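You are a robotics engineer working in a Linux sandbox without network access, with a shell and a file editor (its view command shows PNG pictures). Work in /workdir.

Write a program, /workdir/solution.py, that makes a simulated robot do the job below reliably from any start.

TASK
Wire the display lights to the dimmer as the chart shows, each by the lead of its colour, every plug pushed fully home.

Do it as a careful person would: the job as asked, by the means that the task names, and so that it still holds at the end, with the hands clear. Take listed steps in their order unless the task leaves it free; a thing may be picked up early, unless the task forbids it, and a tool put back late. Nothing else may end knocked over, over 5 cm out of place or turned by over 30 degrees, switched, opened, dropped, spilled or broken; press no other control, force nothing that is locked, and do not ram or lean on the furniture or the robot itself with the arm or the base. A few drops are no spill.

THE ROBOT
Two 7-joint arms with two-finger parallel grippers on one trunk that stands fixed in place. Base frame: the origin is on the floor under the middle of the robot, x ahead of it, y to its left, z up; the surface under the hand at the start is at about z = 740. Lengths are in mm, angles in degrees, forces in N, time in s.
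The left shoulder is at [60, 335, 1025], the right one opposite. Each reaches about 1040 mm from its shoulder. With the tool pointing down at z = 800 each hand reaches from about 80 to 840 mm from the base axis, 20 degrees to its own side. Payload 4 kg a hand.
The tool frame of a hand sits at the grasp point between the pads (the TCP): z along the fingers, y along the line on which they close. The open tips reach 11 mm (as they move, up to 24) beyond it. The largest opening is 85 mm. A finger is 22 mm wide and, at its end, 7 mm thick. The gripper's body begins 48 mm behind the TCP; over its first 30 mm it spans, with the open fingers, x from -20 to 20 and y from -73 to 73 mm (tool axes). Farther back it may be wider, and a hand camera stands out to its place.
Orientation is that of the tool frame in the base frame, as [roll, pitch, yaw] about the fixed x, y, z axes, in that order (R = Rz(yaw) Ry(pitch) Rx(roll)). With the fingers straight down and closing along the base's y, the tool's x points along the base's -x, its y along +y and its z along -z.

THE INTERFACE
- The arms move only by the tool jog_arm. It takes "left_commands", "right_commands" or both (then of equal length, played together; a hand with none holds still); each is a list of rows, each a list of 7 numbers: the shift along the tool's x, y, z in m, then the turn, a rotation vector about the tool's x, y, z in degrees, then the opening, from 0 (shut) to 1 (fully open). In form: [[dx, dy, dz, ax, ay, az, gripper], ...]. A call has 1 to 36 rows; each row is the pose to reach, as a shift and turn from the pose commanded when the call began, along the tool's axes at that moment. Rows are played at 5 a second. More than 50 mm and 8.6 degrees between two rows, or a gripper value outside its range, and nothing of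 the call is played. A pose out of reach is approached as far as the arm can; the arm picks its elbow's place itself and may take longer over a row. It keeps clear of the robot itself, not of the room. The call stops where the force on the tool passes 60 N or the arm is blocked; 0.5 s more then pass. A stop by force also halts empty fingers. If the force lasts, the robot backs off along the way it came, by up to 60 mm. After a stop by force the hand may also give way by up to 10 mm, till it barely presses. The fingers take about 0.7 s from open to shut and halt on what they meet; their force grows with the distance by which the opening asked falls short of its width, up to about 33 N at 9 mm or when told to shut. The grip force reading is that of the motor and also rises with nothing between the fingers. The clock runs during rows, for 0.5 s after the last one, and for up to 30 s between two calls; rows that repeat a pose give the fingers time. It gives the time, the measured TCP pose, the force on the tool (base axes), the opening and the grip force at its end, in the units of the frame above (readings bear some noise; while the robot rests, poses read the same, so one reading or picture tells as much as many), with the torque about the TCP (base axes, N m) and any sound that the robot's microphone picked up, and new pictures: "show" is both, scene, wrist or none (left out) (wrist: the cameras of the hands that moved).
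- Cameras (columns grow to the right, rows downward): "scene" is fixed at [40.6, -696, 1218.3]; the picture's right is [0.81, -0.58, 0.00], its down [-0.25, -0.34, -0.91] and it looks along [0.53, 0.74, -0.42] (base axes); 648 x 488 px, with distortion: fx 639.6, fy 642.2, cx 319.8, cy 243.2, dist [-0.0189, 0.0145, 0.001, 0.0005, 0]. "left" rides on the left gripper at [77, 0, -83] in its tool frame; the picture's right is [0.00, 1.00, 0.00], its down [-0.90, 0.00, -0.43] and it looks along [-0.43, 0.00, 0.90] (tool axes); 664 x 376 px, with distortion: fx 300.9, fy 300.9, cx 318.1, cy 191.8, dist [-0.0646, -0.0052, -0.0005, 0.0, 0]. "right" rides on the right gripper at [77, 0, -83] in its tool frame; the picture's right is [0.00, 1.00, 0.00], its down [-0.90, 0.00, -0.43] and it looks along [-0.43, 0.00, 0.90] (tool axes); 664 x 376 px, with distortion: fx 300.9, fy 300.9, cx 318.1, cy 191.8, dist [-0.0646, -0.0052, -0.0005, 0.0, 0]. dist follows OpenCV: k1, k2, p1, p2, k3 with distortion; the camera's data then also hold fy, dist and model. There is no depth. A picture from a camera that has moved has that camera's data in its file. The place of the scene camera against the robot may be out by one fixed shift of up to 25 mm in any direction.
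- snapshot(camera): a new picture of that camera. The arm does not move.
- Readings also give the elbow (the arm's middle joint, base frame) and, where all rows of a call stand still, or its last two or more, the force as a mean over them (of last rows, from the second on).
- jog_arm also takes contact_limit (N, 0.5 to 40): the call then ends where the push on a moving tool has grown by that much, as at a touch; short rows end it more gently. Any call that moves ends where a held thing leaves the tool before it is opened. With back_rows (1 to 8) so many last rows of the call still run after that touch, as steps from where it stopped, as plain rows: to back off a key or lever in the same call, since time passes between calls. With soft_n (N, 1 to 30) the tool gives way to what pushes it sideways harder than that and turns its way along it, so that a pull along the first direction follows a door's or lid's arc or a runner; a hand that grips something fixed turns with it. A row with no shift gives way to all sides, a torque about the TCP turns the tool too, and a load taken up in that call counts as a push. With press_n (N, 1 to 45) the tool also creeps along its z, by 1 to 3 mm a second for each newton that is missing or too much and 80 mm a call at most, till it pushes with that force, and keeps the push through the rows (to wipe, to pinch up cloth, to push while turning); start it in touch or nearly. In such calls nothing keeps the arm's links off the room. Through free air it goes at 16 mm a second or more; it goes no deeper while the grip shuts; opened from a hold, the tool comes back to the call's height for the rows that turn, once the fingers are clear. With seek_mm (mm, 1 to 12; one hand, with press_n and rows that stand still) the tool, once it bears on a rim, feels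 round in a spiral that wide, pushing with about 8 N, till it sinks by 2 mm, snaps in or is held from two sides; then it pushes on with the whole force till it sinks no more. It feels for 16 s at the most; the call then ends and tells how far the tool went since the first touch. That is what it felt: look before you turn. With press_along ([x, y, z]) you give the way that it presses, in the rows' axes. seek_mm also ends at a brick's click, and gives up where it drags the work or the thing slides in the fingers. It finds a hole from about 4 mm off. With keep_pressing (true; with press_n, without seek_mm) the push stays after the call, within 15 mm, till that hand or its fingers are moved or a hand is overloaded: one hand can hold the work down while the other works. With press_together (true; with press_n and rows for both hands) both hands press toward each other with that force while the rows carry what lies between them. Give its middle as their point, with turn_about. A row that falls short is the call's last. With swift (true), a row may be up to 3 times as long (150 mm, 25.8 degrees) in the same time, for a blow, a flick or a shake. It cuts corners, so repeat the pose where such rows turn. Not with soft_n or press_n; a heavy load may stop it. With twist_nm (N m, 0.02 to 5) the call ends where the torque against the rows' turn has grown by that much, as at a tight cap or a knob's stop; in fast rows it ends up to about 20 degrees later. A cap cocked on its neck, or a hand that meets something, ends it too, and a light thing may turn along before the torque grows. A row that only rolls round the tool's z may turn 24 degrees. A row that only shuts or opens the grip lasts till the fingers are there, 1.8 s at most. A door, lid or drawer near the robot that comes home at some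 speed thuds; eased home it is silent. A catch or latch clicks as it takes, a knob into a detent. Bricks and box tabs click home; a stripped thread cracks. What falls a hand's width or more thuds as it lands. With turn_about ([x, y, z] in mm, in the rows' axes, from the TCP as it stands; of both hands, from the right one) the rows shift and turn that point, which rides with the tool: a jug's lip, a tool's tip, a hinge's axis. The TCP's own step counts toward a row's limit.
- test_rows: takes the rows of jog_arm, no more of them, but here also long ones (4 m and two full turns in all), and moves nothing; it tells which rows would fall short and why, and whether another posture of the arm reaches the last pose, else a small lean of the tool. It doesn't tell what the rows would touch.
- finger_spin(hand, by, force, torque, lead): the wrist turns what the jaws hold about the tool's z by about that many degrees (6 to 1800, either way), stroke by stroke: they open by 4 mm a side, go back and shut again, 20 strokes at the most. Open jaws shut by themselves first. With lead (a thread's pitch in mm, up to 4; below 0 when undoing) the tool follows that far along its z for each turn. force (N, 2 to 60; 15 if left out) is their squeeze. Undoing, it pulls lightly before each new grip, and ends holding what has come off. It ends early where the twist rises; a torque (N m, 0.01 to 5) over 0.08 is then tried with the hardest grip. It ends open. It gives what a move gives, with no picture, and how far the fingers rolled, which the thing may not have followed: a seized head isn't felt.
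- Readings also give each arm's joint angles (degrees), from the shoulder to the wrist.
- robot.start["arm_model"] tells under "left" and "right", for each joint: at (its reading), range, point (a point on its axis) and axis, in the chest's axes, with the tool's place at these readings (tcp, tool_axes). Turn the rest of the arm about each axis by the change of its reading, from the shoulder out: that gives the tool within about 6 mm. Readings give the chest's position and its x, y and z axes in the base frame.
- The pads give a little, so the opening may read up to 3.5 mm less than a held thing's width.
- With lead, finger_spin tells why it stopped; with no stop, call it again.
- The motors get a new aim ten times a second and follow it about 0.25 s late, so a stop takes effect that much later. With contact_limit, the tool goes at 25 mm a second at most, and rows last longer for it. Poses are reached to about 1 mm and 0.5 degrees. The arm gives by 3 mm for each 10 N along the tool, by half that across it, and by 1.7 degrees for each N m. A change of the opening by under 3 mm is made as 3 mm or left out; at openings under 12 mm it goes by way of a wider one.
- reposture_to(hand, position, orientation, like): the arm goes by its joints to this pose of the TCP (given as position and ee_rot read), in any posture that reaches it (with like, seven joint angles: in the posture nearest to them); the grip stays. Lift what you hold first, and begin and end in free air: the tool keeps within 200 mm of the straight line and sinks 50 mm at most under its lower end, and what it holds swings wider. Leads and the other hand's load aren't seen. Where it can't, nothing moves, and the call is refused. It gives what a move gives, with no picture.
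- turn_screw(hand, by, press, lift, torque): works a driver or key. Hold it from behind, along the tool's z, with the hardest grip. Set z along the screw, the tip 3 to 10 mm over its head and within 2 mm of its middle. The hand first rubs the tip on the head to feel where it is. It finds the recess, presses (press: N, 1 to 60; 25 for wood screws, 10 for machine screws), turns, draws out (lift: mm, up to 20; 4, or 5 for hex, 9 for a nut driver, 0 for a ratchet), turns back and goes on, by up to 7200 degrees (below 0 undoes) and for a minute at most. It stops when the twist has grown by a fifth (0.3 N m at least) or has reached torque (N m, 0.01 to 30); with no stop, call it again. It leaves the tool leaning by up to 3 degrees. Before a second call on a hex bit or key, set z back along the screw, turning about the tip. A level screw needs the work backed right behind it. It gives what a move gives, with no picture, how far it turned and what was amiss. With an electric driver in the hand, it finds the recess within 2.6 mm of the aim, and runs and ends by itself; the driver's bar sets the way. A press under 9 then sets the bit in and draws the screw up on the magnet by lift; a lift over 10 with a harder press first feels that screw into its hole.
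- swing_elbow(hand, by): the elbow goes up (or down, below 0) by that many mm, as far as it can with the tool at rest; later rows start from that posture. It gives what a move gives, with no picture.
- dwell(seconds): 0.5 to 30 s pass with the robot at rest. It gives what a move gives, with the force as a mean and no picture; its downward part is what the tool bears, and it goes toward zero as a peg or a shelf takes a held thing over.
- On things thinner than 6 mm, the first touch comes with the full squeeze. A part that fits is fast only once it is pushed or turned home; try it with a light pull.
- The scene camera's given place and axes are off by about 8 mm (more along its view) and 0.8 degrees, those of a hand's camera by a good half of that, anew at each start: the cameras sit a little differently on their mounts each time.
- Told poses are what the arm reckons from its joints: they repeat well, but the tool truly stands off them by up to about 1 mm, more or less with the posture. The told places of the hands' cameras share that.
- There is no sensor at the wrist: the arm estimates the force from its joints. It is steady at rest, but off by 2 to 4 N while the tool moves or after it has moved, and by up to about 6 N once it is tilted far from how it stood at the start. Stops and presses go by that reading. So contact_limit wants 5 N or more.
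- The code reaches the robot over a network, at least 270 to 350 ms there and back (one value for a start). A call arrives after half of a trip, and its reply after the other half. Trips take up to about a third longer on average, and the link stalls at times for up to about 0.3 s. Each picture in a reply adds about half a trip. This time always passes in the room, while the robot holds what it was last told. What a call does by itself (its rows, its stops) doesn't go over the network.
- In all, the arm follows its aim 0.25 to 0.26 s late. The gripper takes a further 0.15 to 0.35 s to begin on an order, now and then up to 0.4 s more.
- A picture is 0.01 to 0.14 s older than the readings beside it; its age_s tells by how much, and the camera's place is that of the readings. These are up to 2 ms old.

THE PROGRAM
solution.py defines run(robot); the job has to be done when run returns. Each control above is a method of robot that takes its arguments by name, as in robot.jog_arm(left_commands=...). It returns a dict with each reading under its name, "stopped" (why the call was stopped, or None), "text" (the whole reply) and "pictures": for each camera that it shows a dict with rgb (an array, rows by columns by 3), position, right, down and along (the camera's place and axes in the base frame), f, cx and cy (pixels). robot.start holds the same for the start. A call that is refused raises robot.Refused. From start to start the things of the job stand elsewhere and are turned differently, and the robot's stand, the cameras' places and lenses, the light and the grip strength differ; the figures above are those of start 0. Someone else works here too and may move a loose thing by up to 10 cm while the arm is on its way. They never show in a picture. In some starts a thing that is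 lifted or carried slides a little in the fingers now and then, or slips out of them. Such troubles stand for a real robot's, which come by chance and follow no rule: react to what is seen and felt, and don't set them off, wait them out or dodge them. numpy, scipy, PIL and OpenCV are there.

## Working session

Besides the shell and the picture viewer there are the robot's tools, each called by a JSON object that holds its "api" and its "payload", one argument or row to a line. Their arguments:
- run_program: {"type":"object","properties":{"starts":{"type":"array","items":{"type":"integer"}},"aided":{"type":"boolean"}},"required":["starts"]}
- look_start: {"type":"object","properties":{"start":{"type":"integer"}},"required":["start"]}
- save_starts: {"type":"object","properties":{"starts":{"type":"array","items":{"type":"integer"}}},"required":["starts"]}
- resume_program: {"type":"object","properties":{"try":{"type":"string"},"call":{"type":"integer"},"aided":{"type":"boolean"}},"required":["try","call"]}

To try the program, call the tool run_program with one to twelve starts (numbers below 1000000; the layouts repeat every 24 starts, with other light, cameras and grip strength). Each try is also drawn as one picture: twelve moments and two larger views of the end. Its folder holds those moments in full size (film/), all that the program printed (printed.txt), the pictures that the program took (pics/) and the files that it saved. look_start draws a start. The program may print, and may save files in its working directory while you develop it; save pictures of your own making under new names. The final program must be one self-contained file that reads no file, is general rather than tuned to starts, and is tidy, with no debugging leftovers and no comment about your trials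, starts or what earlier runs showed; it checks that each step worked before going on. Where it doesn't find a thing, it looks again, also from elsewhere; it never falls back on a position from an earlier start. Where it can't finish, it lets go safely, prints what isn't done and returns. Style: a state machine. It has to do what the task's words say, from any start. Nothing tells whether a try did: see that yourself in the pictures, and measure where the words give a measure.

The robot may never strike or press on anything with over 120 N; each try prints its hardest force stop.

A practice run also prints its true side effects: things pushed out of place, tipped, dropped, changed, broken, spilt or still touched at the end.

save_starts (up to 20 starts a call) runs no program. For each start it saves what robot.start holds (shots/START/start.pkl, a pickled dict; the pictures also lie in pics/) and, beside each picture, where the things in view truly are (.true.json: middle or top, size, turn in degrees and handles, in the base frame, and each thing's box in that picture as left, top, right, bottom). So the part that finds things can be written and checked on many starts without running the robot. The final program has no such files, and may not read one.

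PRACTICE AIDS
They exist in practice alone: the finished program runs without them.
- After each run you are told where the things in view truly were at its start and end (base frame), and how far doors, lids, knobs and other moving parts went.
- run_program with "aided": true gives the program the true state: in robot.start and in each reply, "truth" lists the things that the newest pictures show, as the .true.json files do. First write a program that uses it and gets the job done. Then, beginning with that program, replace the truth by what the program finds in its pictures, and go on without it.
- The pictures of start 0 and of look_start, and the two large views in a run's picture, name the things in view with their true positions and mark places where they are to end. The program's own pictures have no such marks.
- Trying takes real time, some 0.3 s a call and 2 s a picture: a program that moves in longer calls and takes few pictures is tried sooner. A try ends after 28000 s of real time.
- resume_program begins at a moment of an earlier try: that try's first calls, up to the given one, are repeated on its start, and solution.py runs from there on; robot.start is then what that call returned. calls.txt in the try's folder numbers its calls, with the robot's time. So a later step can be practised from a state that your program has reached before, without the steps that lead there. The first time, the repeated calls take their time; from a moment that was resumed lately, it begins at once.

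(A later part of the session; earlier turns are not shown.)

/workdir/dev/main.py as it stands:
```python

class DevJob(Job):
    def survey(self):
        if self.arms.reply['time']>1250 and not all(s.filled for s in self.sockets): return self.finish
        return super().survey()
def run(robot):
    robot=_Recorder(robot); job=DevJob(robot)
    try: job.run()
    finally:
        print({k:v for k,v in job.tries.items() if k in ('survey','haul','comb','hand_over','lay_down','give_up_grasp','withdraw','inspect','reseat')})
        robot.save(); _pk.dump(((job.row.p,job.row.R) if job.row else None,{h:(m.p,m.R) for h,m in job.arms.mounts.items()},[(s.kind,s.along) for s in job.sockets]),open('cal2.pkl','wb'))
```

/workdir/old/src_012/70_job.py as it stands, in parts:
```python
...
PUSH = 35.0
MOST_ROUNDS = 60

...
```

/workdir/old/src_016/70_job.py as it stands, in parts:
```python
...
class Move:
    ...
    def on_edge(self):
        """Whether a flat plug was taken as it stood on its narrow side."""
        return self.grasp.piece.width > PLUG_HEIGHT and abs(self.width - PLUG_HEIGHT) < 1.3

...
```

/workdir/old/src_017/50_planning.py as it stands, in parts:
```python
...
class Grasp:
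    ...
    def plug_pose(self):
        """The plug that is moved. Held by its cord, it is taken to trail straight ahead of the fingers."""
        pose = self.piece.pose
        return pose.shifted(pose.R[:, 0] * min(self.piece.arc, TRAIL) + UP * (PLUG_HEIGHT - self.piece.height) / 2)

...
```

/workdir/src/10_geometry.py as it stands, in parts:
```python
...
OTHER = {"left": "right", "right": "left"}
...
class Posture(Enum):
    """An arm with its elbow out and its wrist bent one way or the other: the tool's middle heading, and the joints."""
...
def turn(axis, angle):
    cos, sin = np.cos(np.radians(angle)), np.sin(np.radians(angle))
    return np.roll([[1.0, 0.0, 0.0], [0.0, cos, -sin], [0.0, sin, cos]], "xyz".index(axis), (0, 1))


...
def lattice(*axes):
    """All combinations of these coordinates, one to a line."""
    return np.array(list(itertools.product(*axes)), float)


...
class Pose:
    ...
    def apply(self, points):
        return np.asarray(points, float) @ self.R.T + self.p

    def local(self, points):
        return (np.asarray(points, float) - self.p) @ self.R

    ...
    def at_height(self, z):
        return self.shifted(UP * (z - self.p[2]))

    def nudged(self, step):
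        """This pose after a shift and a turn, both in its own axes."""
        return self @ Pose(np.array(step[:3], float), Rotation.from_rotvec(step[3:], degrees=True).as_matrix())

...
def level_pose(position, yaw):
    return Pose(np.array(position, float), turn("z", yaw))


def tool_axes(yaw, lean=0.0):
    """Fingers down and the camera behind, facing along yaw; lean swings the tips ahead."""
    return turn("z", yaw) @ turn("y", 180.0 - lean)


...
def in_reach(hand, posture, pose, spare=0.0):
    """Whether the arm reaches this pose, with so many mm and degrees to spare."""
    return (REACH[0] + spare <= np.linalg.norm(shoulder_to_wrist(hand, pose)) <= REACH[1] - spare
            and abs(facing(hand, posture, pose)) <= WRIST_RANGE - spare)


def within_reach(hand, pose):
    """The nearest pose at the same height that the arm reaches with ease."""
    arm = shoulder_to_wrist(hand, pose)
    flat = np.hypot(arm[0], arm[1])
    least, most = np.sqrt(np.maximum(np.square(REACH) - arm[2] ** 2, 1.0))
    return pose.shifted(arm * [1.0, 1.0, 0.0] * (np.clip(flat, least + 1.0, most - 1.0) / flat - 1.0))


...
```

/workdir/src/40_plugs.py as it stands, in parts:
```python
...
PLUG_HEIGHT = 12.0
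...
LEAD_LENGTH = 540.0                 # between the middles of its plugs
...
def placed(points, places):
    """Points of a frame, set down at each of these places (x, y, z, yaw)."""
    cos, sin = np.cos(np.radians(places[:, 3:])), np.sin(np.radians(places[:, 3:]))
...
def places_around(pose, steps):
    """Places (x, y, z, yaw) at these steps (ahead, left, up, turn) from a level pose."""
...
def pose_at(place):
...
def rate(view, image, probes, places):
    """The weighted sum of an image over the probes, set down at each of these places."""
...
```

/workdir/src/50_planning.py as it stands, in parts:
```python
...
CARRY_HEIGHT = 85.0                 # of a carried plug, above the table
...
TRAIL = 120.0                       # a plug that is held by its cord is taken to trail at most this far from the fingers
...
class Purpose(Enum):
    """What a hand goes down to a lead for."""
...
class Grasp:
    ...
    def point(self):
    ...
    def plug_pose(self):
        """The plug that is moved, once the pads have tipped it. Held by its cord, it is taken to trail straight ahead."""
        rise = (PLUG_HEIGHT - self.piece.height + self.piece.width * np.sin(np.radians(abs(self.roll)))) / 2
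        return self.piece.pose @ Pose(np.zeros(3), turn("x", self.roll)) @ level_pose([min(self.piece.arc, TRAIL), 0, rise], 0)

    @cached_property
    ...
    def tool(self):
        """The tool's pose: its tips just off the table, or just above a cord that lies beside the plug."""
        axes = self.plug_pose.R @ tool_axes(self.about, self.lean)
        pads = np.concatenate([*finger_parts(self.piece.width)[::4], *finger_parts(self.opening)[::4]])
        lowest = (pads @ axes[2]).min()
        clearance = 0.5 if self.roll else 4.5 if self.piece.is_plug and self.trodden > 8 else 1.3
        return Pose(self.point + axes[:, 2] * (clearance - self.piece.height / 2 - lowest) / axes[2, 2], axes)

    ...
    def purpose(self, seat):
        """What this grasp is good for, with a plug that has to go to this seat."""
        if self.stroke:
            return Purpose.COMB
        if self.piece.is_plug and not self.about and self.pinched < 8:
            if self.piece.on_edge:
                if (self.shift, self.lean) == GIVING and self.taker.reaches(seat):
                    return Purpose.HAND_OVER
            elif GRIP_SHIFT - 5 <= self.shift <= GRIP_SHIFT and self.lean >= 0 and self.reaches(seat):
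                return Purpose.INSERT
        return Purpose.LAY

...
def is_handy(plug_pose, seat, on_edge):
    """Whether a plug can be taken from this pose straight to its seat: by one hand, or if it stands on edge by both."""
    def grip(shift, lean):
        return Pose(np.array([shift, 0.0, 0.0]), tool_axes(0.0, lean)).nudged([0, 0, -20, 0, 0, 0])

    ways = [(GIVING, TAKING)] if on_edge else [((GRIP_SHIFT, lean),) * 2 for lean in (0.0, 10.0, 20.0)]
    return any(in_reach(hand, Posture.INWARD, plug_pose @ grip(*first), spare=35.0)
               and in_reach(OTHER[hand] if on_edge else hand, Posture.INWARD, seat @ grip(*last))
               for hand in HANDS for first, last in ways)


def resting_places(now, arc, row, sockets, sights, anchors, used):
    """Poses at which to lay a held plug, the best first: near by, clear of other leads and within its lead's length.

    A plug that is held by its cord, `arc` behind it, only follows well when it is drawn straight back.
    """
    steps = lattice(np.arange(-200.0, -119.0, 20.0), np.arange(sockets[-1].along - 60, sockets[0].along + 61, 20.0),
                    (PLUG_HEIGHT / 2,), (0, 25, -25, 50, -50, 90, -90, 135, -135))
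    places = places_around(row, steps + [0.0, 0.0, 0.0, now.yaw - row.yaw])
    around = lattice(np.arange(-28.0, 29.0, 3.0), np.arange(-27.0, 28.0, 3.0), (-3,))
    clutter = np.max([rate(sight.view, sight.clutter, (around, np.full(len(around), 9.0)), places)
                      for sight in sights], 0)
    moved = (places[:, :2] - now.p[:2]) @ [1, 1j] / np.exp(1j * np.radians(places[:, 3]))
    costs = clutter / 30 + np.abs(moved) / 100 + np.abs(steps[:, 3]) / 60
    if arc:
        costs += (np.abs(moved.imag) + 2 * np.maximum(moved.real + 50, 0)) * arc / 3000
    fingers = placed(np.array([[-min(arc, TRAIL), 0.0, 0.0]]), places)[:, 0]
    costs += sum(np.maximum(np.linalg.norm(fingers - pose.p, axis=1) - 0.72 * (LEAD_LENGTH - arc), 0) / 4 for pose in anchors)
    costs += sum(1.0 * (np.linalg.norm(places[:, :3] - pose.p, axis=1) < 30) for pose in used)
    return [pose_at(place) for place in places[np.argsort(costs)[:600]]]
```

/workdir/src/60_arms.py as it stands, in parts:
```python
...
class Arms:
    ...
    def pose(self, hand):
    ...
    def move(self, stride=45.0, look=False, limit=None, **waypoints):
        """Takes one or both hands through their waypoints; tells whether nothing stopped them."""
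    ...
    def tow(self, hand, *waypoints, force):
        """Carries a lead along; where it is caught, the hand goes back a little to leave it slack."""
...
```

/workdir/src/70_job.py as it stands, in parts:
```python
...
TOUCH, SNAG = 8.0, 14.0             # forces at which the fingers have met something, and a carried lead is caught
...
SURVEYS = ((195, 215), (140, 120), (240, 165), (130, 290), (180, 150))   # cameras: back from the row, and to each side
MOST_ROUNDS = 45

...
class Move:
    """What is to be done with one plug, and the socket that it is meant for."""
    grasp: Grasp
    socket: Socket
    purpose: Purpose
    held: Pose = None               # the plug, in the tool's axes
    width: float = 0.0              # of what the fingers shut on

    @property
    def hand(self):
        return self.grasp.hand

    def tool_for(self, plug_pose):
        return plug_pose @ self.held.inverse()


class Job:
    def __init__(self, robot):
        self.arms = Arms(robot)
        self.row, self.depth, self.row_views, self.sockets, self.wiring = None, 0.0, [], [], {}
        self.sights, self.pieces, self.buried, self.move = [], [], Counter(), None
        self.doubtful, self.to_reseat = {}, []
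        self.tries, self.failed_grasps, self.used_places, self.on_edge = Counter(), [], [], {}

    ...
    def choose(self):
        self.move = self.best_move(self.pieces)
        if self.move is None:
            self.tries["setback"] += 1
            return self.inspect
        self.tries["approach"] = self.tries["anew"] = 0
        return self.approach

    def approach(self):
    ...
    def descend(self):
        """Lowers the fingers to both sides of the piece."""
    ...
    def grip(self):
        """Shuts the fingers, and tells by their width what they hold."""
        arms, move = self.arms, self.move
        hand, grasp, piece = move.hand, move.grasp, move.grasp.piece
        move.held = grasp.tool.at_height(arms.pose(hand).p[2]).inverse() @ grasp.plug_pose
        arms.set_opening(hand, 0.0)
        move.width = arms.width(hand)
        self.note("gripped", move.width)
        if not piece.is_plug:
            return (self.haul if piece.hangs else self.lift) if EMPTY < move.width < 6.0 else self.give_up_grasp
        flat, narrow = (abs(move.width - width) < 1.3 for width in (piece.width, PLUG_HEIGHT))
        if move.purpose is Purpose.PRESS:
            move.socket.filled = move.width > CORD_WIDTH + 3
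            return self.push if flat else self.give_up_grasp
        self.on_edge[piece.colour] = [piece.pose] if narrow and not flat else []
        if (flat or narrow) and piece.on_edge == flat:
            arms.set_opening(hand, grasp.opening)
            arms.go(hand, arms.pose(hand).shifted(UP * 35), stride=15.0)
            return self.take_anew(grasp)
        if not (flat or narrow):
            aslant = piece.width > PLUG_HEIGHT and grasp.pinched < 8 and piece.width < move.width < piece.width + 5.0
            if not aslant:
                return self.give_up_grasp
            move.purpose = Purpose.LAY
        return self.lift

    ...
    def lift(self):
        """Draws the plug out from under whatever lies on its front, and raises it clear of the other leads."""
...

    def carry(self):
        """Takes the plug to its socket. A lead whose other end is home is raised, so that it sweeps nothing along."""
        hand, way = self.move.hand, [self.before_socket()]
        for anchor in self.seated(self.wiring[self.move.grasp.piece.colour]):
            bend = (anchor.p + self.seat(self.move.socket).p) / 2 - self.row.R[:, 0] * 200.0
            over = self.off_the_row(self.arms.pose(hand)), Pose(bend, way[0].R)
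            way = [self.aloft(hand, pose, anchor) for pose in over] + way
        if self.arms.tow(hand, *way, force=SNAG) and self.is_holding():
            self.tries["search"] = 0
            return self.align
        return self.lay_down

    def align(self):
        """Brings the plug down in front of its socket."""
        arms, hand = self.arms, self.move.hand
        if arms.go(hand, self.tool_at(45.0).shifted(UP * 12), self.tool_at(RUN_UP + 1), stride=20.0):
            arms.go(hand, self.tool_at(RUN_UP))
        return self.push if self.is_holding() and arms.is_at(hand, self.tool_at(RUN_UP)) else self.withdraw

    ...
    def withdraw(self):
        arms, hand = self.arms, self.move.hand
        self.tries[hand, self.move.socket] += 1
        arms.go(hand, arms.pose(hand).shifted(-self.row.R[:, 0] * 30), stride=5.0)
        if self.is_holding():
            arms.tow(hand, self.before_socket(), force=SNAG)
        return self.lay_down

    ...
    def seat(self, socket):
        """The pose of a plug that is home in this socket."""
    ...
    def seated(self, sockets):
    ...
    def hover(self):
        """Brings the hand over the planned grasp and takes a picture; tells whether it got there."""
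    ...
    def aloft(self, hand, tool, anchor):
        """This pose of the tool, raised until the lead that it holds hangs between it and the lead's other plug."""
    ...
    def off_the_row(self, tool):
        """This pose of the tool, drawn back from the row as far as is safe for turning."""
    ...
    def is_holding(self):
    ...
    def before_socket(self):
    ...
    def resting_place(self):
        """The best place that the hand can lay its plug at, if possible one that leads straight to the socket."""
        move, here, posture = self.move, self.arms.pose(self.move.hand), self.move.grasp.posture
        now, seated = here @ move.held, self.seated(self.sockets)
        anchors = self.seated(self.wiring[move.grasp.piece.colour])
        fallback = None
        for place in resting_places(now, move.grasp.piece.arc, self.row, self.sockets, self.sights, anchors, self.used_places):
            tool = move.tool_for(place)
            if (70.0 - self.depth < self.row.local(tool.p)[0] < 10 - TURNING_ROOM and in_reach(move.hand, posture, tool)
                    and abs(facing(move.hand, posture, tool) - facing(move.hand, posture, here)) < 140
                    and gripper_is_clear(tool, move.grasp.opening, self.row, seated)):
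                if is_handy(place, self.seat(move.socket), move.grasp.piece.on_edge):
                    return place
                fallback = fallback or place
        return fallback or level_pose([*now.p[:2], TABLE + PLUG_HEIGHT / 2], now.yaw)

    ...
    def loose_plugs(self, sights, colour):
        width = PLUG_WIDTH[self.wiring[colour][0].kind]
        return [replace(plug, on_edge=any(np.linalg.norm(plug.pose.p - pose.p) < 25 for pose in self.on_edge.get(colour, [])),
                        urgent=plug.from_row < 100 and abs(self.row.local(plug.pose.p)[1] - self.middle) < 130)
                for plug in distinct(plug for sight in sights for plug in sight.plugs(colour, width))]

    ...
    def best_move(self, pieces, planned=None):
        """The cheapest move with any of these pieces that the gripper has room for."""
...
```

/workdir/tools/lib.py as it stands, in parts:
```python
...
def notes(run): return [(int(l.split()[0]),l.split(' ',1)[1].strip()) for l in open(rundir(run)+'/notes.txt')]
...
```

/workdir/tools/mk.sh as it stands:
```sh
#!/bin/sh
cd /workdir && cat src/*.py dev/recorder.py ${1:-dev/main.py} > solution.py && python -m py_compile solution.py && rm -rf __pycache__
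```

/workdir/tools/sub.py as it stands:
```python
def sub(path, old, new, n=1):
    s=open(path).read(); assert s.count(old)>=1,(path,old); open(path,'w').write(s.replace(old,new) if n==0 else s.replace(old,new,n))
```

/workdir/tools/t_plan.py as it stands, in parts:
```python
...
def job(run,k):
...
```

```bash
cd /workdir && grep -E "^78 (buried|plugs)" runs/018_start6/notes.txt
cat > /tmp/e3.py <<'EOF'
exec(open('tools/sub.py').read())
P='src/50_planning.py'
sub(P,'''        """The plug that is moved, once the pads have tipped it. Held by its cord, it is taken to trail straight ahead."""
        rise = (PLUG_HEIGHT - self.piece.height + self.piece.width * np.sin(np.radians(abs(self.roll)))) / 2
        return self.piece.pose @ Pose(np.zeros(3), turn("x", self.roll)) @ level_pose([min(self.piece.arc, TRAIL), 0, rise], 0)
''','''        """The plug that is moved. Held by its cord, it is taken to trail straight ahead of the fingers."""
        return self.piece.pose.nudged([min(self.piece.arc, TRAIL), 0, (PLUG_HEIGHT - self.piece.height) / 2, 0, 0, 0])
''')
sub(P,'''        axes = self.plug_pose.R @ tool_axes(self.about, self.lean)
''','''        axes = self.piece.pose.R @ turn("x", self.roll) @ tool_axes(self.about, self.lean)
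''')
sub(P,'''        if self.piece.is_plug and not self.about and self.pinched < 8:''','''        if self.piece.is_plug and not (self.about or self.roll) and self.pinched < 8:''')
sub(P,'''    return any(in_reach(hand, Posture.INWARD, plug_pose @ grip(*first), spare=35.0)
               and in_reach(OTHER[hand] if on_edge else hand, Posture.INWARD, seat @ grip(*last))
               for hand in HANDS for first, last in ways)
''','''    return any(in_reach(hand, posture, plug_pose @ grip(*first), spare=35.0)
               and in_reach(OTHER[hand] if on_edge else hand, posture, seat @ grip(*last))
               for hand in HANDS for first, last in ways for posture in ([Posture.INWARD] if on_edge else Posture))
''')
s=open(P).read(); i=s.index('def resting_places')
open(P,'w').write(s[:i]+'''def resting_places(now, arc, straighten, row, sockets, sights, anchors, used):
    """Poses at which to lay a held plug, the best first: near by, clear of other leads and within its lead's length.

    A plug that is held by its cord, `arc` behind it, only follows well when it is drawn straight back.
    One that its cord has tilted comes to lie level where the cord is drawn out straight behind it.
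    """
    steps = lattice(np.arange(-200.0, -119.0, 20.0), np.arange(sockets[-1].along - 60, sockets[0].along + 61, 20.0),
                    (PLUG_HEIGHT / 2,), (0, 25, -25, 50, -50, 75, -75, 100, -100, 135, -135))
    places = places_around(row, steps + [0.0, 0.0, 0.0, now.yaw - row.yaw])

    def way_from(point):
        """From this point to each place, as a complex number whose real axis is the plug's heading there."""
        return (places[:, :2] - point[:2]) @ [1, 1j] / np.exp(1j * np.radians(places[:, 3]))

    around = lattice(np.arange(-28.0, 29.0, 3.0), np.arange(-27.0, 28.0, 3.0), (-3,))
    clutter = np.max([rate(sight.view, sight.clutter, (around, np.full(len(around), 9.0)), places)
                      for sight in sights], 0)
    moved = way_from(now.p)
    costs = clutter / 30 + np.abs(moved) / 100 + np.abs(steps[:, 3]) / 60
    if arc:
        costs += (np.abs(moved.imag) + 2 * np.maximum(moved.real + 50, 0)) * arc / 3000
    if straighten:
        drawn = way_from((anchors or [now])[0].apply([-150.0 if anchors else -70.0, 0.0, 0.0]))
        costs += np.abs(np.angle(drawn, deg=True)) / 15 + np.maximum((340.0 if anchors else 150.0) - np.abs(drawn), 0) / 30
    fingers = placed(np.array([[-min(arc, TRAIL), 0.0, 0.0]]), places)[:, 0]
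    costs += sum(np.maximum(np.linalg.norm(fingers - pose.p, axis=1) - 0.72 * (LEAD_LENGTH - arc), 0) / 4 for pose in anchors)
    costs += sum(1.0 * (np.linalg.norm(places[:, :3] - pose.p, axis=1) < 30) for pose in used)
    return [pose_at(place) for place in places[np.argsort(costs)[:600]]]


''')
J='src/70_job.py'
sub(J,'MOST_ROUNDS = 45','MOST_ROUNDS = 60')
sub(J,'''    width: float = 0.0              # of what the fingers shut on
''','''    width: float = 0.0              # of what the fingers shut on
    askew: bool = False             # the plug has turned out not to sit true in the fingers
''')
sub(J,'''            aslant = piece.width > PLUG_HEIGHT and grasp.pinched < 8 and piece.width < move.width < piece.width + 5.0
            if not aslant:
                return self.give_up_grasp
            move.purpose = Purpose.LAY
''','''            if grasp.pinched >= 8 or not piece.width < move.width < np.hypot(piece.width, PLUG_HEIGHT) + 1.0:
                return self.give_up_grasp
            move.purpose, move.askew = Purpose.LAY, not grasp.roll
''')
s=open(J).read(); i=s.index('    def carry'); j=s.index('    def align')
open(J,'w').write(s[:i]+'''    def carry(self):
        """Takes the plug to its socket.

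        A lead whose other end is home is raised, so that it sweeps nothing along; if another holds it down, it goes low.
        """
        arms, hand, goal = self.arms, self.move.hand, self.before_socket()
        arrived = False
        for anchor in self.seated(self.wiring[self.move.grasp.piece.colour]):
            bend = (anchor.p + self.seat(self.move.socket).p) / 2 - self.row.R[:, 0] * 200.0
            over = self.off_the_row(arms.pose(hand)), Pose(bend, goal.R)
            arrived = arms.tow(hand, *[self.aloft(hand, pose, anchor) for pose in over], goal, force=SNAG)
        if not arrived and self.is_holding():
            arrived = arms.tow(hand, within_reach(hand, arms.pose(hand).at_height(goal.p[2])), goal, force=SNAG)
        self.tries["search"] = 0
        return self.align if arrived and self.is_holding() else self.lay_down

'''+s[j:])
sub(J,'''        self.tries[hand, self.move.socket] += 1
''','''        self.tries[hand, self.move.socket] += 1
        self.move.askew = True
''')
sub(J,'''        for place in resting_places(now, move.grasp.piece.arc, self.row, self.sockets, self.sights, anchors, self.used_places):
''','''        for place in resting_places(now, move.grasp.piece.arc, move.askew, self.row, self.sockets, self.sights,
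                                    anchors, self.used_places):
''')
sub(J,'''        return [replace(plug, on_edge=any(np.linalg.norm(plug.pose.p - pose.p) < 25 for pose in self.on_edge.get(colour, [])),
                        urgent=plug.from_row < 100 and''','''        margin = 55.0 if all(at_dimmer.filled for at_dimmer, _ in self.wiring.values()) else 100.0
        return [replace(plug, on_edge=any(np.linalg.norm(plug.pose.p - pose.p) < 25 for pose in self.on_edge.get(colour, [])),
                        urgent=plug.from_row < margin and''')
EOF
python /tmp/e3.py; sed -n '/def lay_down/,/def release/p' src/70_job.py
```

```text
78 buried {'red': 3} 2
78 plugs red 627,170,24 0.83! blu 485,-73,137 0.87 yel 603,30,-53 0.76 bla 472,-158,140 0.77
    def lay_down(self):
        """Lays the plug on a clear part of the table, from where it will be taken anew."""
        arms, move = self.arms, self.move
        hand = move.hand
        if arms.width(hand) < EMPTY:
            self.note("lost", arms.width(hand), arms.reply["stopped"])
            return self.release
        self.note("lay", arms.width(hand), arms.reply["stopped"])
        place = self.resting_place()
        self.note("place", place.p.round(), round(place.yaw))
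        self.failed_grasps.append(move.grasp)
        self.used_places.append(place)
        tool = move.tool_for(place)
        self.on_edge[move.grasp.piece.colour] = [place] if move.grasp.piece.on_edge else []
        if not arms.tow(hand, tool.at_height(min(arms.pose(hand).p[2], tool.p[2] + CARRY_HEIGHT)), force=SNAG):
            tool = arms.pose(hand).at_height(tool.p[2])
        arms.feel(hand, tool.shifted(UP * 0.5), TOUCH, stride=5.0)
        return self.release

    def release(self):
```

```bash
cd /workdir && python - <<'EOF'
exec(open('/workdir/tools/sub.py').read())
J='src/70_job.py'
sub(J,'''            if grasp.pinched >= 8 or not piece.width < move.width < np.hypot(piece.width, PLUG_HEIGHT) + 1.0:
                return self.give_up_grasp
''','''            aslant = piece.width > PLUG_HEIGHT and grasp.pinched < 8 and piece.width < move.width < piece.width + 5.0
            if not aslant:
                return self.give_up_grasp
''')
sub(J,'''tool.p[2] + CARRY_HEIGHT)), force=SNAG):''','''tool.p[2] + 35.0)), force=SNAG):''')
EOF
cat > tools/t_lay.py <<'EOF'
from t_plan import *
for run,k,withdraw in (('018_start6',107,0),('018_start6',187,0),('018_start6',225,1),('018_start19',23,1),('018_start15',23,1),('018_start1',23,1),('018_start16',73,1),('018_start16',86,1),('018_start16',99,1),('018_start16',112,1)):
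    ks=[kk for kk,t in notes(run) if t.startswith('plugs')]; k=min(ks,key=lambda x:abs(x-k))
    j=job(run,k); mv=j.best_move(j.pieces); g=mv.grasp; j.move=mv; j.arms.robot.grip=g.piece.width; j.hover(); j.descend(); j.grip(); j.lift()
    if withdraw: j.carry(); j.align(); j.withdraw()
    mv.askew=True; t=time.time(); p=j.resting_place(); now=j.arms.pose(g.hand)@mv.held
    f=lambda q:(j.row.local(q.p)-[0,j.middle,0])[:2].round().tolist()+[round(q.yaw)]
    print(run[4:],k,g.hand,g.piece.colour,mv.purpose.name,round(mv.socket.along-j.middle),'now',f(now),'->',f(p),'%.1fs'%(time.time()-t))
EOF
python tools/t_lay.py
```

```text
start6 107 right yellow INSERT -320 now [-164.0, 83.0, -9] -> [-140.0, -360.0, -84] 0.2s
start6 187 right yellow INSERT -320 now [-211.0, 129.0, 28] -> [-120.0, -360.0, -72] 0.2s
start6 225 right yellow INSERT -320 now [-101.0, -320.0, 0] -> [-120.0, -360.0, -75] 0.2s
start19 23 right blue LAY 20 now [-106.0, 20.0, 0] -> [-140.0, -120.0, -75] 0.2s
start15 23 left yellow LAY -20 now [-106.0, -20.0, 0] -> [-140.0, 120.0, 75] 0.1s
start1 23 left yellow INSERT -20 now [-98.0, -20.0, 0] -> [-120.0, -20.0, 0] 0.1s
start16 75 right yellow INSERT -320 now [-106.0, -320.0, 0] -> [-120.0, -360.0, -75] 0.1s
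start16 94 right red INSERT -180 now [-106.0, -180.0, 0] -> [-120.0, -300.0, -75] 0.1s
start16 94 right red INSERT -180 now [-106.0, -180.0, 0] -> [-120.0, -300.0, -75] 0.2s
start16 108 left blue INSERT 320 now [-106.0, 320.0, 0] -> [-120.0, 360.0, 75] 0.1s
```

```bash
cd /workdir && python - <<'EOF'
exec(open('/workdir/tools/sub.py').read())
P='src/50_planning.py'; J='src/70_job.py'
sub(P,'def resting_places(now, arc, straighten,','def resting_places(now, piece, straighten,')
sub(P,'''held by its cord, `arc` behind it, only''','''held by its cord only''')
sub(P,'''    steps = lattice(np.arange(-200.0, -119.0, 20.0), np.arange(sockets''','''    arc = piece.arc
    steps = lattice(np.arange(-200.0, -119.0, 20.0), np.arange(sockets''')
sub(P,'''        drawn = way_from((anchors or [now])[0].apply([-150.0 if anchors else -70.0, 0.0, 0.0]))
        costs += np.abs(np.angle(drawn, deg=True)) / 15 + np.maximum((340.0 if anchors else 150.0) - np.abs(drawn), 0) / 30
''','''        drawn = way_from((anchors or [piece.pose])[0].apply([-150.0, 0.0, 0.0]))
        costs += np.abs(np.angle(drawn, deg=True)) / 15 + np.maximum((340.0 if anchors else 240.0) - np.abs(drawn), 0) / 30
''')
sub(J,'resting_places(now, move.grasp.piece.arc, move.askew','resting_places(now, move.grasp.piece, move.askew')
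EOF
python tools/t_lay.py; sed -n '/def inspect/,/def finish/p' src/70_job.py
```

```text
start6 107 right yellow INSERT -320 now [-164.0, 83.0, -9] -> [-140.0, -360.0, -84] 0.2s
start6 187 right yellow INSERT -320 now [-211.0, 129.0, 28] -> [-120.0, -360.0, -72] 0.2s
start6 225 right yellow INSERT -320 now [-101.0, -320.0, 0] -> [-120.0, -360.0, -75] 0.2s
start19 23 right blue LAY 20 now [-106.0, 20.0, 0] -> [-160.0, -20.0, 135] 0.2s
start15 23 left yellow LAY -20 now [-106.0, -20.0, 0] -> [-200.0, -140.0, -135] 0.2s
start1 23 left yellow INSERT -20 now [-98.0, -20.0, 0] -> [-160.0, -40.0, -100] 0.3s
start16 75 right yellow INSERT -320 now [-106.0, -320.0, 0] -> [-120.0, -360.0, -75] 0.2s
start16 94 right red INSERT -180 now [-106.0, -180.0, 0] -> [-120.0, -300.0, -75] 0.2s
start16 94 right red INSERT -180 now [-106.0, -180.0, 0] -> [-120.0, -300.0, -75] 0.2s
start16 108 left blue INSERT 320 now [-106.0, 320.0, 0] -> [-120.0, 360.0, 75] 0.2s
    def inspect(self):
        """Looks at all sockets from above, for plugs that stand out, are missing, or are there unknown to it."""
        self.doubtful = {}
        self.arms.heard.discard("pop")
        for hand, sockets in zip(HANDS, (self.sockets[:4], self.sockets[:3:-1])):
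            self.park(OTHER[hand])
            self.arms.openings[hand] = FULL_OPENING
            for socket in sockets:
                view = self.look(hand, self.row.apply([-115.0, socket.along, 270.0]), self.row.yaw, 5.0)
                colour, width, seat = self.colour_of(socket), PLUG_WIDTH[socket.kind], self.seat(socket)
                out = standing_out(view, colour, width, seat)
                self.note("inspect", colour, socket.filled, out and round(out, 1))
                if (out is None or out > (0.0 if self.tries[socket] < 2 else 2.5)) if socket.filled else out is not None:
                    pose = seat.nudged([-np.clip(out or 0.0, 0.0, 9.0), 0, 0, 0, 0, 0])
                    self.doubtful[socket] = Piece(colour, width, pose, 1.0, Sight(view, self.row, self.depth, []))
            self.retreat(hand)
        self.to_reseat = [socket for socket in self.doubtful if self.tries[socket] < 2]
        return self.finish if all(socket.filled for socket in self.sockets) and not self.to_reseat else self.survey

    def reseat(self):
        """Takes hold of a doubtful plug in its socket, to push it once more or to feel that it isn't there."""
        socket = self.to_reseat.pop()
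        self.tries[socket] += 1
        grasps = [Grasp(hand, self.doubtful[socket], GRIP_SHIFT, lean) for lean in (0.0, 10.0, 20.0) for hand in HANDS]
        grasp = max(grasps, key=lambda grasp: (grasp.is_in_reach, -grasp.lean, SIDE[grasp.hand] * grasp.point[1]))
        self.move = Move(grasp, socket, Purpose.PRESS)
        return self.descend if self.hover() else self.give_up_grasp

    def finish(self):
```

```bash
cd /workdir && python - <<'EOF'
exec(open('/workdir/tools/sub.py').read())
J='src/70_job.py'
sub(J,'''        self.doubtful, self.to_reseat = {}, []
''','''        self.doubtful, self.to_reseat, self.presses = {}, [], Counter()
''')
sub(J,'''(0.0 if self.tries[socket] < 2 else 2.5))''','''(0.0, 1.0, 2.5)[self.presses[socket]])''')
sub(J,'''for socket in self.doubtful if self.tries[socket] < 2]''','''for socket in self.doubtful if self.presses[socket] < 2]''')
sub(J,'''        self.tries[socket] += 1
        grasps =''','''        self.presses[socket] += 1
        grasps =''')
sub(J,'''        self.tries["approach"] = self.tries["anew"] = 0
''','''        self.tries["approach"] = self.tries["anew"] = 0
        self.presses.clear()
''')
EOF
python tools/t_plan.py 018_start6:0,4,5 018_start21:0,1 | cut -c1-200; sed -i 's/>1250/>1400/' dev/main.py; tools/mk.sh
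```

```text
018_start6 23 1.4 0.8 {'red': 1} left yellow [665.  89.] -107 arc 0.0 sh -4.0 0.0 lean 0.0 15.0 0.0 I ! pin 0 0 LAY -20 cost 4.40 ['grip', 'lift', 'lay_down']
018_start6 78 1.3 0.5 {'red': 3} right yellow [604.  31.] -53 arc 0.0 sh -4.0 0.0 lean 0.0 0.0 0.0 I  pin 0 0 INSERT -320 cost 0.15 ['grip', 'lift', 'carry']
018_start6 91 1.2 0.4 {} right yellow [610.  25.] -40 arc 0.0 sh -4.0 0.0 lean 0.0 0.0 0.0 I  pin 0 44 INSERT -320 cost 1.01 ['grip', 'lift', 'carry']
018_start21 23 1.4 0.6 {} left yellow [677. -14.] -125 arc 0.0 sh -4.0 0.0 lean -15.0 15.0 0.0 I ! pin 0 0 LAY -20 cost 4.90 ['grip', 'lift', 'lay_down']
018_start21 39 1.3 0.7 {} right blue [613. -79.] 74 arc 0.0 sh -4.0 0.0 lean 0.0 0.0 0.0 I ! pin 0 0 INSERT 20 cost 0.00 ['grip', 'lift', 'carry']
```

{"api": "run_program", "payload": {
  "starts": [30,28,29,31,35,36,38,41,44,46,34,37],
  "aided": true
}}

```text
start 30: the program ran to its end; ended at 778 s after 201 calls; force stops 0; side effects: none; picture: runs/019_start30/film.png
truly, at the start (base frame, mm): red lead middle [601.0, 351.0, 743.0]; red plug middle [604.0, 206.0, 746.0], turned -168.0 degrees; red plug middle [655.0, 216.0, 746.0], turned -168.0 degrees; blue lead middle [658.0, -236.0, 743.0]; blue plug middle [595.0, -111.0, 746.0], turned 20.0 degrees; blue plug middle [643.0, -88.0, 746.0], turned 15.0 degrees; yellow lead middle [661.0, 235.0, 743.0]; yellow plug middle [614.0, 102.0, 746.0], turned 166.0 degrees; yellow plug middle [664.0, 90.0, 746.0], turned 166.0 degrees; black lead middle [590.0, -275.0, 743.0]; black plug middle [497.0, -163.0, 746.0], turned 31.0 degrees; black plug middle [543.0, -138.0, 746.0], turned 29.0 degrees
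truly, at the end (base frame, mm): red lead middle [601.0, 21.0, 768.0]; red plug middle [696.0, -130.0, 770.0], turned -91.0 degrees; red plug middle [696.0, 110.0, 769.0], turned -90.0 degrees; blue lead middle [618.0, 173.0, 770.0]; blue plug middle [696.0, 369.0, 770.0], turned -89.0 degrees; blue plug middle [696.0, 69.0, 769.0], turned -90.0 degrees; yellow lead middle [606.0, -100.0, 757.0]; yellow plug middle [696.0, 29.0, 770.0], turned -89.0 degrees; yellow plug middle [696.0, -270.0, 770.0], turned -92.0 degrees; black lead middle [582.0, 69.0, 753.0]; black plug middle [696.0, 230.0, 770.0], turned -90.0 degrees; black plug middle [696.0, -11.0, 770.0], turned -89.0 degrees
{'survey': 13, 'lay_down': 1, 'inspect': 2, 'reseat': 2}

start 28: the program ran to its end; ended at 1029 s after 323 calls; force stops 0; side effects: none; picture: runs/019_start28/film.png
truly, at the start (base frame, mm): red lead middle [413.0, 56.0, 743.0]; red plug middle [449.0, -84.0, 746.0], turned -155.0 degrees; red plug middle [496.0, -62.0, 746.0], turned -155.0 degrees; blue lead middle [610.0, -187.0, 743.0]; blue plug middle [573.0, -48.0, 746.0], turned 5.0 degrees; blue plug middle [625.0, -44.0, 746.0], turned 5.0 degrees; yellow lead middle [546.0, 162.0, 743.0]; yellow plug middle [573.0, 20.0, 746.0], turned -159.0 degrees; yellow plug middle [622.0, 39.0, 746.0], turned -159.0 degrees; black lead middle [457.0, -292.0, 743.0]; black plug middle [418.0, -153.0, 746.0], turned 5.0 degrees; black plug middle [470.0, -148.0, 746.0], turned 5.0 degrees
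truly, at the end (base frame, mm): red lead middle [551.0, -54.0, 760.0]; red plug middle [646.0, 10.0, 770.0], turned -91.0 degrees; red plug middle [646.0, -230.0, 770.0], turned -91.0 degrees; blue lead middle [558.0, 107.0, 759.0]; blue plug middle [646.0, -30.0, 770.0], turned -91.0 degrees; blue plug middle [646.0, 269.0, 770.0], turned -90.0 degrees; yellow lead middle [576.0, -264.0, 759.0]; yellow plug middle [646.0, -71.0, 770.0], turned -87.0 degrees; yellow plug middle [646.0, -370.0, 770.0], turned 90.0 degrees; black lead middle [526.0, 9.0, 756.0]; black plug middle [646.0, 130.0, 770.0], turned -90.0 degrees; black plug middle [646.0, -110.0, 770.0], turned -90.0 degrees
{'survey': 22, 'lay_down': 7, 'comb': 5, 'give_up_grasp': 3, 'inspect': 2, 'reseat': 2}

start 29: the program ran to its end; ended at 668 s after 172 calls; force stops 0; side effects: none; picture: runs/019_start29/film.png
truly, at the start (base frame, mm): red lead middle [378.0, 291.0, 743.0]; red plug middle [365.0, 146.0, 746.0], turned -175.0 degrees; red plug middle [417.0, 151.0, 746.0], turned -175.0 degrees; blue lead middle [491.0, -174.0, 743.0]; blue plug middle [464.0, -31.0, 746.0], turned 1.0 degrees; blue plug middle [516.0, -33.0, 746.0], turned 1.0 degrees; yellow lead middle [523.0, 201.0, 743.0]; yellow plug middle [443.0, 81.0, 746.0], turned 157.0 degrees; yellow plug middle [491.0, 60.0, 746.0], turned 157.0 degrees; black lead middle [532.0, -259.0, 743.0]; black plug middle [501.0, -117.0, 746.0], turned 0.0 degrees; black plug middle [553.0, -117.0, 746.0], turned 2.0 degrees
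truly, at the end (base frame, mm): red lead middle [485.0, 35.0, 752.0]; red plug middle [596.0, -130.0, 770.0], turned -90.0 degrees; red plug middle [596.0, 110.0, 770.0], turned -91.0 degrees; blue lead middle [490.0, 195.0, 752.0]; blue plug middle [596.0, 370.0, 770.0], turned -89.0 degrees; blue plug middle [596.0, 69.0, 770.0], turned -90.0 degrees; yellow lead middle [493.0, -88.0, 750.0]; yellow plug middle [596.0, -270.0, 770.0], turned -90.0 degrees; yellow plug middle [596.0, 30.0, 770.0], turned -91.0 degrees; black lead middle [476.0, 107.0, 754.0]; black plug middle [596.0, 230.0, 770.0], turned -90.0 degrees; black plug middle [596.0, -10.0, 770.0], turned -91.0 degrees
{'survey': 10, 'comb': 1, 'lay_down': 1, 'inspect': 1}

start 31: the program ran to its end; ended at 661 s after 180 calls; force stops 0; side effects: none; picture: runs/019_start31/film.png
truly, at the start (base frame, mm): red lead middle [434.0, 156.0, 740.0]; red plug middle [497.0, 25.0, 746.0], turned -144.0 degrees; red plug middle [539.0, 56.0, 746.0], turned -144.0 degrees; blue lead middle [554.0, -249.0, 743.0]; blue plug middle [598.0, -112.0, 746.0], turned -28.0 degrees; blue plug middle [644.0, -136.0, 746.0], turned -28.0 degrees; yellow lead middle [628.0, 265.0, 743.0]; yellow plug middle [598.0, 124.0, 746.0], turned 178.0 degrees; yellow plug middle [649.0, 122.0, 746.0], turned 178.0 degrees; black lead middle [629.0, -171.0, 744.0]; black plug middle [570.0, -43.0, 746.0], turned 15.0 degrees; black plug middle [620.0, -29.0, 746.0], turned 15.0 degrees
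truly, at the end (base frame, mm): red lead middle [571.0, -48.0, 752.0]; red plug middle [696.0, -180.0, 770.0], turned -90.0 degrees; red plug middle [696.0, 60.0, 770.0], turned -90.0 degrees; blue lead middle [602.0, 129.0, 751.0]; blue plug middle [696.0, 319.0, 770.0], turned -89.0 degrees; blue plug middle [696.0, 20.0, 770.0], turned -89.0 degrees; yellow lead middle [598.0, -157.0, 756.0]; yellow plug middle [696.0, -320.0, 770.0], turned -91.0 degrees; yellow plug middle [696.0, -20.0, 769.0], turned -90.0 degrees; black lead middle [580.0, 20.0, 752.0]; black plug middle [696.0, 180.0, 770.0], turned -90.0 degrees; black plug middle [696.0, -61.0, 770.0], turned -89.0 degrees
{'survey': 12, 'lay_down': 1, 'inspect': 2, 'reseat': 1}

start 35: the program ran to its end; ended at 672 s after 185 calls; force stops 0; side effects: none; picture: runs/019_start35/film.png
truly, at the start (base frame, mm): red lead middle [463.0, 202.0, 743.0]; red plug middle [482.0, 59.0, 746.0], turned -162.0 degrees; red plug middle [532.0, 75.0, 746.0], turned -162.0 degrees; blue lead middle [509.0, -162.0, 743.0]; blue plug middle [511.0, -18.0, 746.0], turned -17.0 degrees; blue plug middle [562.0, -29.0, 746.0], turned -15.0 degrees; yellow lead middle [612.0, 173.0, 743.0]; yellow plug middle [582.0, 31.0, 746.0], turned 179.0 degrees; yellow plug middle [634.0, 30.0, 746.0], turned 179.0 degrees; black lead middle [398.0, -259.0, 742.0]; black plug middle [447.0, -119.0, 746.0], turned -30.0 degrees; black plug middle [518.0, -173.0, 747.0], turned -47.0 degrees
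truly, at the end (base frame, mm): red lead middle [520.0, -48.0, 749.0]; red plug middle [646.0, -180.0, 770.0], turned -90.0 degrees; red plug middle [645.0, 60.0, 769.0], turned -90.0 degrees; blue lead middle [544.0, 135.0, 751.0]; blue plug middle [646.0, 319.0, 770.0], turned -89.0 degrees; blue plug middle [646.0, 19.0, 770.0], turned -88.0 degrees; yellow lead middle [562.0, -135.0, 758.0]; yellow plug middle [646.0, -20.0, 770.0], turned -91.0 degrees; yellow plug middle [646.0, -320.0, 770.0], turned -92.0 degrees; black lead middle [518.0, 50.0, 750.0]; black plug middle [646.0, 179.0, 770.0], turned -89.0 degrees; black plug middle [646.0, -60.0, 770.0], turned -90.0 degrees
{'survey': 12, 'give_up_grasp': 1, 'lay_down': 2, 'inspect': 1}

start 36: the program ran to its end; ended at 767 s after 207 calls; force stops 0; side effects: none; picture: runs/019_start36/film.png
truly, at the start (base frame, mm): red lead middle [508.0, 245.0, 743.0]; red plug middle [477.0, 131.0, 746.0], turned 141.0 degrees; red plug middle [518.0, 99.0, 746.0], turned 141.0 degrees; blue lead middle [483.0, -206.0, 744.0]; blue plug middle [537.0, -76.0, 746.0], turned -35.0 degrees; blue plug middle [585.0, -99.0, 746.0], turned -32.0 degrees; yellow lead middle [612.0, 343.0, 743.0]; yellow plug middle [537.0, 231.0, 746.0], turned 140.0 degrees; yellow plug middle [577.0, 198.0, 746.0], turned 140.0 degrees; black lead middle [406.0, -199.0, 743.0]; black plug middle [421.0, -55.0, 746.0], turned -14.0 degrees; black plug middle [470.0, -70.0, 746.0], turned -22.0 degrees
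truly, at the end (base frame, mm): red lead middle [543.0, -11.0, 754.0]; red plug middle [646.0, -130.0, 770.0], turned -91.0 degrees; red plug middle [646.0, 110.0, 770.0], turned -91.0 degrees; blue lead middle [558.0, 192.0, 766.0]; blue plug middle [646.0, 369.0, 770.0], turned 92.0 degrees; blue plug middle [646.0, 70.0, 769.0], turned -90.0 degrees; yellow lead middle [544.0, -83.0, 752.0]; yellow plug middle [646.0, -270.0, 770.0], turned -90.0 degrees; yellow plug middle [646.0, 30.0, 770.0], turned -91.0 degrees; black lead middle [525.0, 77.0, 752.0]; black plug middle [646.0, 229.0, 770.0], turned -89.0 degrees; black plug middle [646.0, -10.0, 770.0], turned -90.0 degrees
{'survey': 13, 'give_up_grasp': 2, 'lay_down': 2, 'inspect': 1}

start 38: the program ran to its end; ended at 613 s after 160 calls; force stops 0; side effects: none; picture: runs/019_start38/film.png
truly, at the start (base frame, mm): red lead middle [507.0, 126.0, 743.0]; red plug middle [508.0, -18.0, 746.0], turned -169.0 degrees; red plug middle [559.0, -9.0, 746.0], turned -169.0 degrees; blue lead middle [586.0, -217.0, 743.0]; blue plug middle [525.0, -85.0, 746.0], turned 12.0 degrees; blue plug middle [575.0, -75.0, 746.0], turned 12.0 degrees; yellow lead middle [585.0, 200.0, 743.0]; yellow plug middle [567.0, 57.0, 746.0], turned -177.0 degrees; yellow plug middle [619.0, 60.0, 746.0], turned -177.0 degrees; black lead middle [499.0, -404.0, 743.0]; black plug middle [503.0, -259.0, 746.0], turned -12.0 degrees; black plug middle [554.0, -270.0, 746.0], turned -12.0 degrees
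truly, at the end (base frame, mm): red lead middle [584.0, -85.0, 753.0]; red plug middle [696.0, -230.0, 770.0], turned -92.0 degrees; red plug middle [696.0, 9.0, 770.0], turned -89.0 degrees; blue lead middle [592.0, 90.0, 748.0]; blue plug middle [696.0, 270.0, 770.0], turned -90.0 degrees; blue plug middle [696.0, -30.0, 770.0], turned -90.0 degrees; yellow lead middle [605.0, -175.0, 750.0]; yellow plug middle [696.0, -370.0, 770.0], turned -91.0 degrees; yellow plug middle [696.0, -70.0, 770.0], turned -91.0 degrees; black lead middle [570.0, -9.0, 752.0]; black plug middle [696.0, 130.0, 770.0], turned -90.0 degrees; black plug middle [696.0, -110.0, 770.0], turned -90.0 degrees
{'survey': 10, 'lay_down': 1, 'inspect': 1}

start 41: the program ran to its end; ended at 987 s after 298 calls; force stops 0; side effects: none; picture: runs/019_start41/film.png
truly, at the start (base frame, mm): red lead middle [452.0, 90.0, 743.0]; red plug middle [440.0, -54.0, 746.0], turned -174.0 degrees; red plug middle [492.0, -49.0, 746.0], turned -174.0 degrees; blue lead middle [550.0, -199.0, 743.0]; blue plug middle [539.0, -55.0, 746.0], turned -6.0 degrees; blue plug middle [591.0, -61.0, 746.0], turned -6.0 degrees; yellow lead middle [605.0, 238.0, 743.0]; yellow plug middle [569.0, 98.0, 746.0], turned 176.0 degrees; yellow plug middle [621.0, 94.0, 746.0], turned 176.0 degrees; black lead middle [405.0, -349.0, 742.0]; black plug middle [450.0, -211.0, 746.0], turned -28.0 degrees; black plug middle [496.0, -236.0, 746.0], turned -28.0 degrees
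truly, at the end (base frame, mm): red lead middle [523.0, -91.0, 752.0]; red plug middle [646.0, -230.0, 770.0], turned -91.0 degrees; red plug middle [646.0, 10.0, 770.0], turned -90.0 degrees; blue lead middle [534.0, 93.0, 758.0]; blue plug middle [646.0, 270.0, 769.0], turned -90.0 degrees; blue plug middle [646.0, -30.0, 769.0], turned -90.0 degrees; yellow lead middle [541.0, -217.0, 761.0]; yellow plug middle [646.0, -70.0, 770.0], turned -89.0 degrees; yellow plug middle [646.0, -370.0, 770.0], turned -90.0 degrees; black lead middle [527.0, -27.0, 758.0]; black plug middle [646.0, 130.0, 770.0], turned -91.0 degrees; black plug middle [645.0, -110.0, 770.0], turned -89.0 degrees
{'survey': 19, 'lay_down': 6, 'comb': 1, 'inspect': 2, 'reseat': 3}

start 44: the program ran to its end; ended at 1103 s after 352 calls; force stops 0; side effects: none; picture: runs/019_start44/film.png
truly, at the start (base frame, mm): red lead middle [353.0, 14.0, 742.0]; red plug middle [400.0, -123.0, 746.0], turned -151.0 degrees; red plug middle [445.0, -98.0, 746.0], turned -151.0 degrees; blue lead middle [524.0, -351.0, 743.0]; blue plug middle [524.0, -205.0, 746.0], turned -2.0 degrees; blue plug middle [573.0, -217.0, 746.0], turned -9.0 degrees; yellow lead middle [507.0, 83.0, 743.0]; yellow plug middle [491.0, -61.0, 746.0], turned -176.0 degrees; yellow plug middle [542.0, -57.0, 746.0], turned -176.0 degrees; black lead middle [478.0, -407.0, 743.0]; black plug middle [393.0, -287.0, 746.0], turned 26.0 degrees; black plug middle [440.0, -271.0, 746.0], turned 23.0 degrees; wiring chart middle [866.0, -24.0, 873.0], turned -86.0 degrees
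truly, at the end (base frame, mm): red lead middle [468.0, -160.0, 750.0]; red plug middle [596.0, -280.0, 770.0], turned -91.0 degrees; red plug middle [596.0, -40.0, 770.0], turned -89.0 degrees; blue lead middle [542.0, 23.0, 764.0]; blue plug middle [595.0, -80.0, 770.0], turned -92.0 degrees; blue plug middle [596.0, 220.0, 770.0], turned -90.0 degrees; yellow lead middle [545.0, -215.0, 765.0]; yellow plug middle [596.0, -420.0, 770.0], turned -91.0 degrees; yellow plug middle [596.0, -120.0, 770.0], turned -90.0 degrees; black lead middle [511.0, -49.0, 762.0]; black plug middle [596.0, 80.0, 770.0], turned -90.0 degrees; black plug middle [596.0, -159.0, 770.0], turned -93.0 degrees
{'survey': 23, 'lay_down': 8, 'comb': 3, 'give_up_grasp': 3, 'inspect': 2, 'reseat': 2}

start 46: the program ran to its end; ended at 1196 s after 312 calls; force stops 0; side effects: none; picture: runs/019_start46/film.png
truly, at the start (base frame, mm): red lead middle [453.0, 277.0, 743.0]; red plug middle [412.0, 138.0, 746.0], turned 174.0 degrees; red plug middle [464.0, 133.0, 746.0], turned 174.0 degrees; blue lead middle [499.0, -287.0, 743.0]; blue plug middle [526.0, -145.0, 746.0], turned -21.0 degrees; blue plug middle [574.0, -163.0, 746.0], turned -21.0 degrees; yellow lead middle [576.0, 184.0, 743.0]; yellow plug middle [536.0, 61.0, 746.0], turned 150.0 degrees; yellow plug middle [581.0, 36.0, 746.0], turned 150.0 degrees; black lead middle [375.0, -166.0, 743.0]; black plug middle [366.0, -22.0, 746.0], turned -7.0 degrees; black plug middle [418.0, -28.0, 746.0], turned -7.0 degrees
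truly, at the end (base frame, mm): red lead middle [474.0, -84.0, 752.0]; red plug middle [596.0, -230.0, 770.0], turned -91.0 degrees; red plug middle [596.0, 10.0, 770.0], turned -90.0 degrees; blue lead middle [487.0, 110.0, 758.0]; blue plug middle [596.0, -30.0, 770.0], turned -90.0 degrees; blue plug middle [596.0, 270.0, 770.0], turned -90.0 degrees; yellow lead middle [496.0, -218.0, 760.0]; yellow plug middle [596.0, -71.0, 770.0], turned -88.0 degrees; yellow plug middle [596.0, -370.0, 769.0], turned -90.0 degrees; black lead middle [484.0, 0.0, 754.0]; black plug middle [596.0, -110.0, 770.0], turned -90.0 degrees; black plug middle [596.0, 130.0, 770.0], turned -90.0 degrees
{'survey': 16, 'lay_down': 7, 'comb': 1, 'withdraw': 3, 'inspect': 1}

start 34: the program ran to its end; ended at 884 s after 269 calls; force stops 0; side effects: none; picture: runs/019_start34/film.png
truly, at the start (base frame, mm): red lead middle [501.0, 102.0, 743.0]; red plug middle [415.0, -14.0, 746.0], turned 155.0 degrees; red plug middle [462.0, -37.0, 746.0], turned 154.0 degrees; blue lead middle [500.0, -395.0, 743.0]; blue plug middle [485.0, -251.0, 746.0], turned -4.0 degrees; blue plug middle [537.0, -255.0, 746.0], turned -4.0 degrees; yellow lead middle [465.0, 150.0, 744.0]; yellow plug middle [524.0, 17.0, 746.0], turned -148.0 degrees; yellow plug middle [565.0, 47.0, 746.0], turned -143.0 degrees; black lead middle [383.0, -334.0, 743.0]; black plug middle [351.0, -193.0, 746.0], turned 3.0 degrees; black plug middle [403.0, -191.0, 746.0], turned 3.0 degrees
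truly, at the end (base frame, mm): red lead middle [474.0, -132.0, 752.0]; red plug middle [596.0, -280.0, 770.0], turned -91.0 degrees; red plug middle [596.0, -40.0, 770.0], turned -91.0 degrees; blue lead middle [485.0, 48.0, 752.0]; blue plug middle [596.0, 220.0, 770.0], turned -90.0 degrees; blue plug middle [596.0, -80.0, 770.0], turned -89.0 degrees; yellow lead middle [499.0, -234.0, 753.0]; yellow plug middle [596.0, -120.0, 770.0], turned -90.0 degrees; yellow plug middle [596.0, -420.0, 770.0], turned -90.0 degrees; black lead middle [474.0, -66.0, 754.0]; black plug middle [596.0, 80.0, 770.0], turned -90.0 degrees; black plug middle [596.0, -160.0, 770.0], turned -90.0 degrees
{'survey': 19, 'give_up_grasp': 1, 'lay_down': 3, 'inspect': 4, 'reseat': 3}

start 37: the program ran to its end; ended at 762 s after 217 calls; force stops 0; side effects: none; picture: runs/019_start37/film.png
truly, at the start (base frame, mm): red lead middle [496.0, 321.0, 743.0]; red plug middle [404.0, 199.0, 746.0], turned 153.0 degrees; red plug middle [458.0, 190.0, 746.0], turned 153.0 degrees; blue lead middle [608.0, -236.0, 743.0]; blue plug middle [574.0, -101.0, 746.0], turned 13.0 degrees; blue plug middle [624.0, -89.0, 746.0], turned 13.0 degrees; yellow lead middle [490.0, 248.0, 744.0]; yellow plug middle [533.0, 110.0, 746.0], turned -152.0 degrees; yellow plug middle [579.0, 134.0, 746.0], turned -153.0 degrees; black lead middle [425.0, -203.0, 743.0]; black plug middle [430.0, -59.0, 746.0], turned -12.0 degrees; black plug middle [480.0, -70.0, 746.0], turned -12.0 degrees
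truly, at the end (base frame, mm): red lead middle [531.0, -14.0, 760.0]; red plug middle [645.0, 109.0, 770.0], turned -89.0 degrees; red plug middle [646.0, -130.0, 770.0], turned 11.0 degrees; blue lead middle [565.0, 174.0, 762.0]; blue plug middle [646.0, 70.0, 770.0], turned -90.0 degrees; blue plug middle [646.0, 369.0, 770.0], turned -88.0 degrees; yellow lead middle [554.0, -72.0, 751.0]; yellow plug middle [646.0, -270.0, 770.0], turned -90.0 degrees; yellow plug middle [646.0, 30.0, 769.0], turned -90.0 degrees; black lead middle [517.0, 107.0, 753.0]; black plug middle [646.0, 229.0, 770.0], turned -89.0 degrees; black plug middle [646.0, -10.0, 770.0], turned -90.0 degrees
{'survey': 15, 'give_up_grasp': 1, 'lay_down': 2, 'inspect': 2, 'reseat': 2}
```

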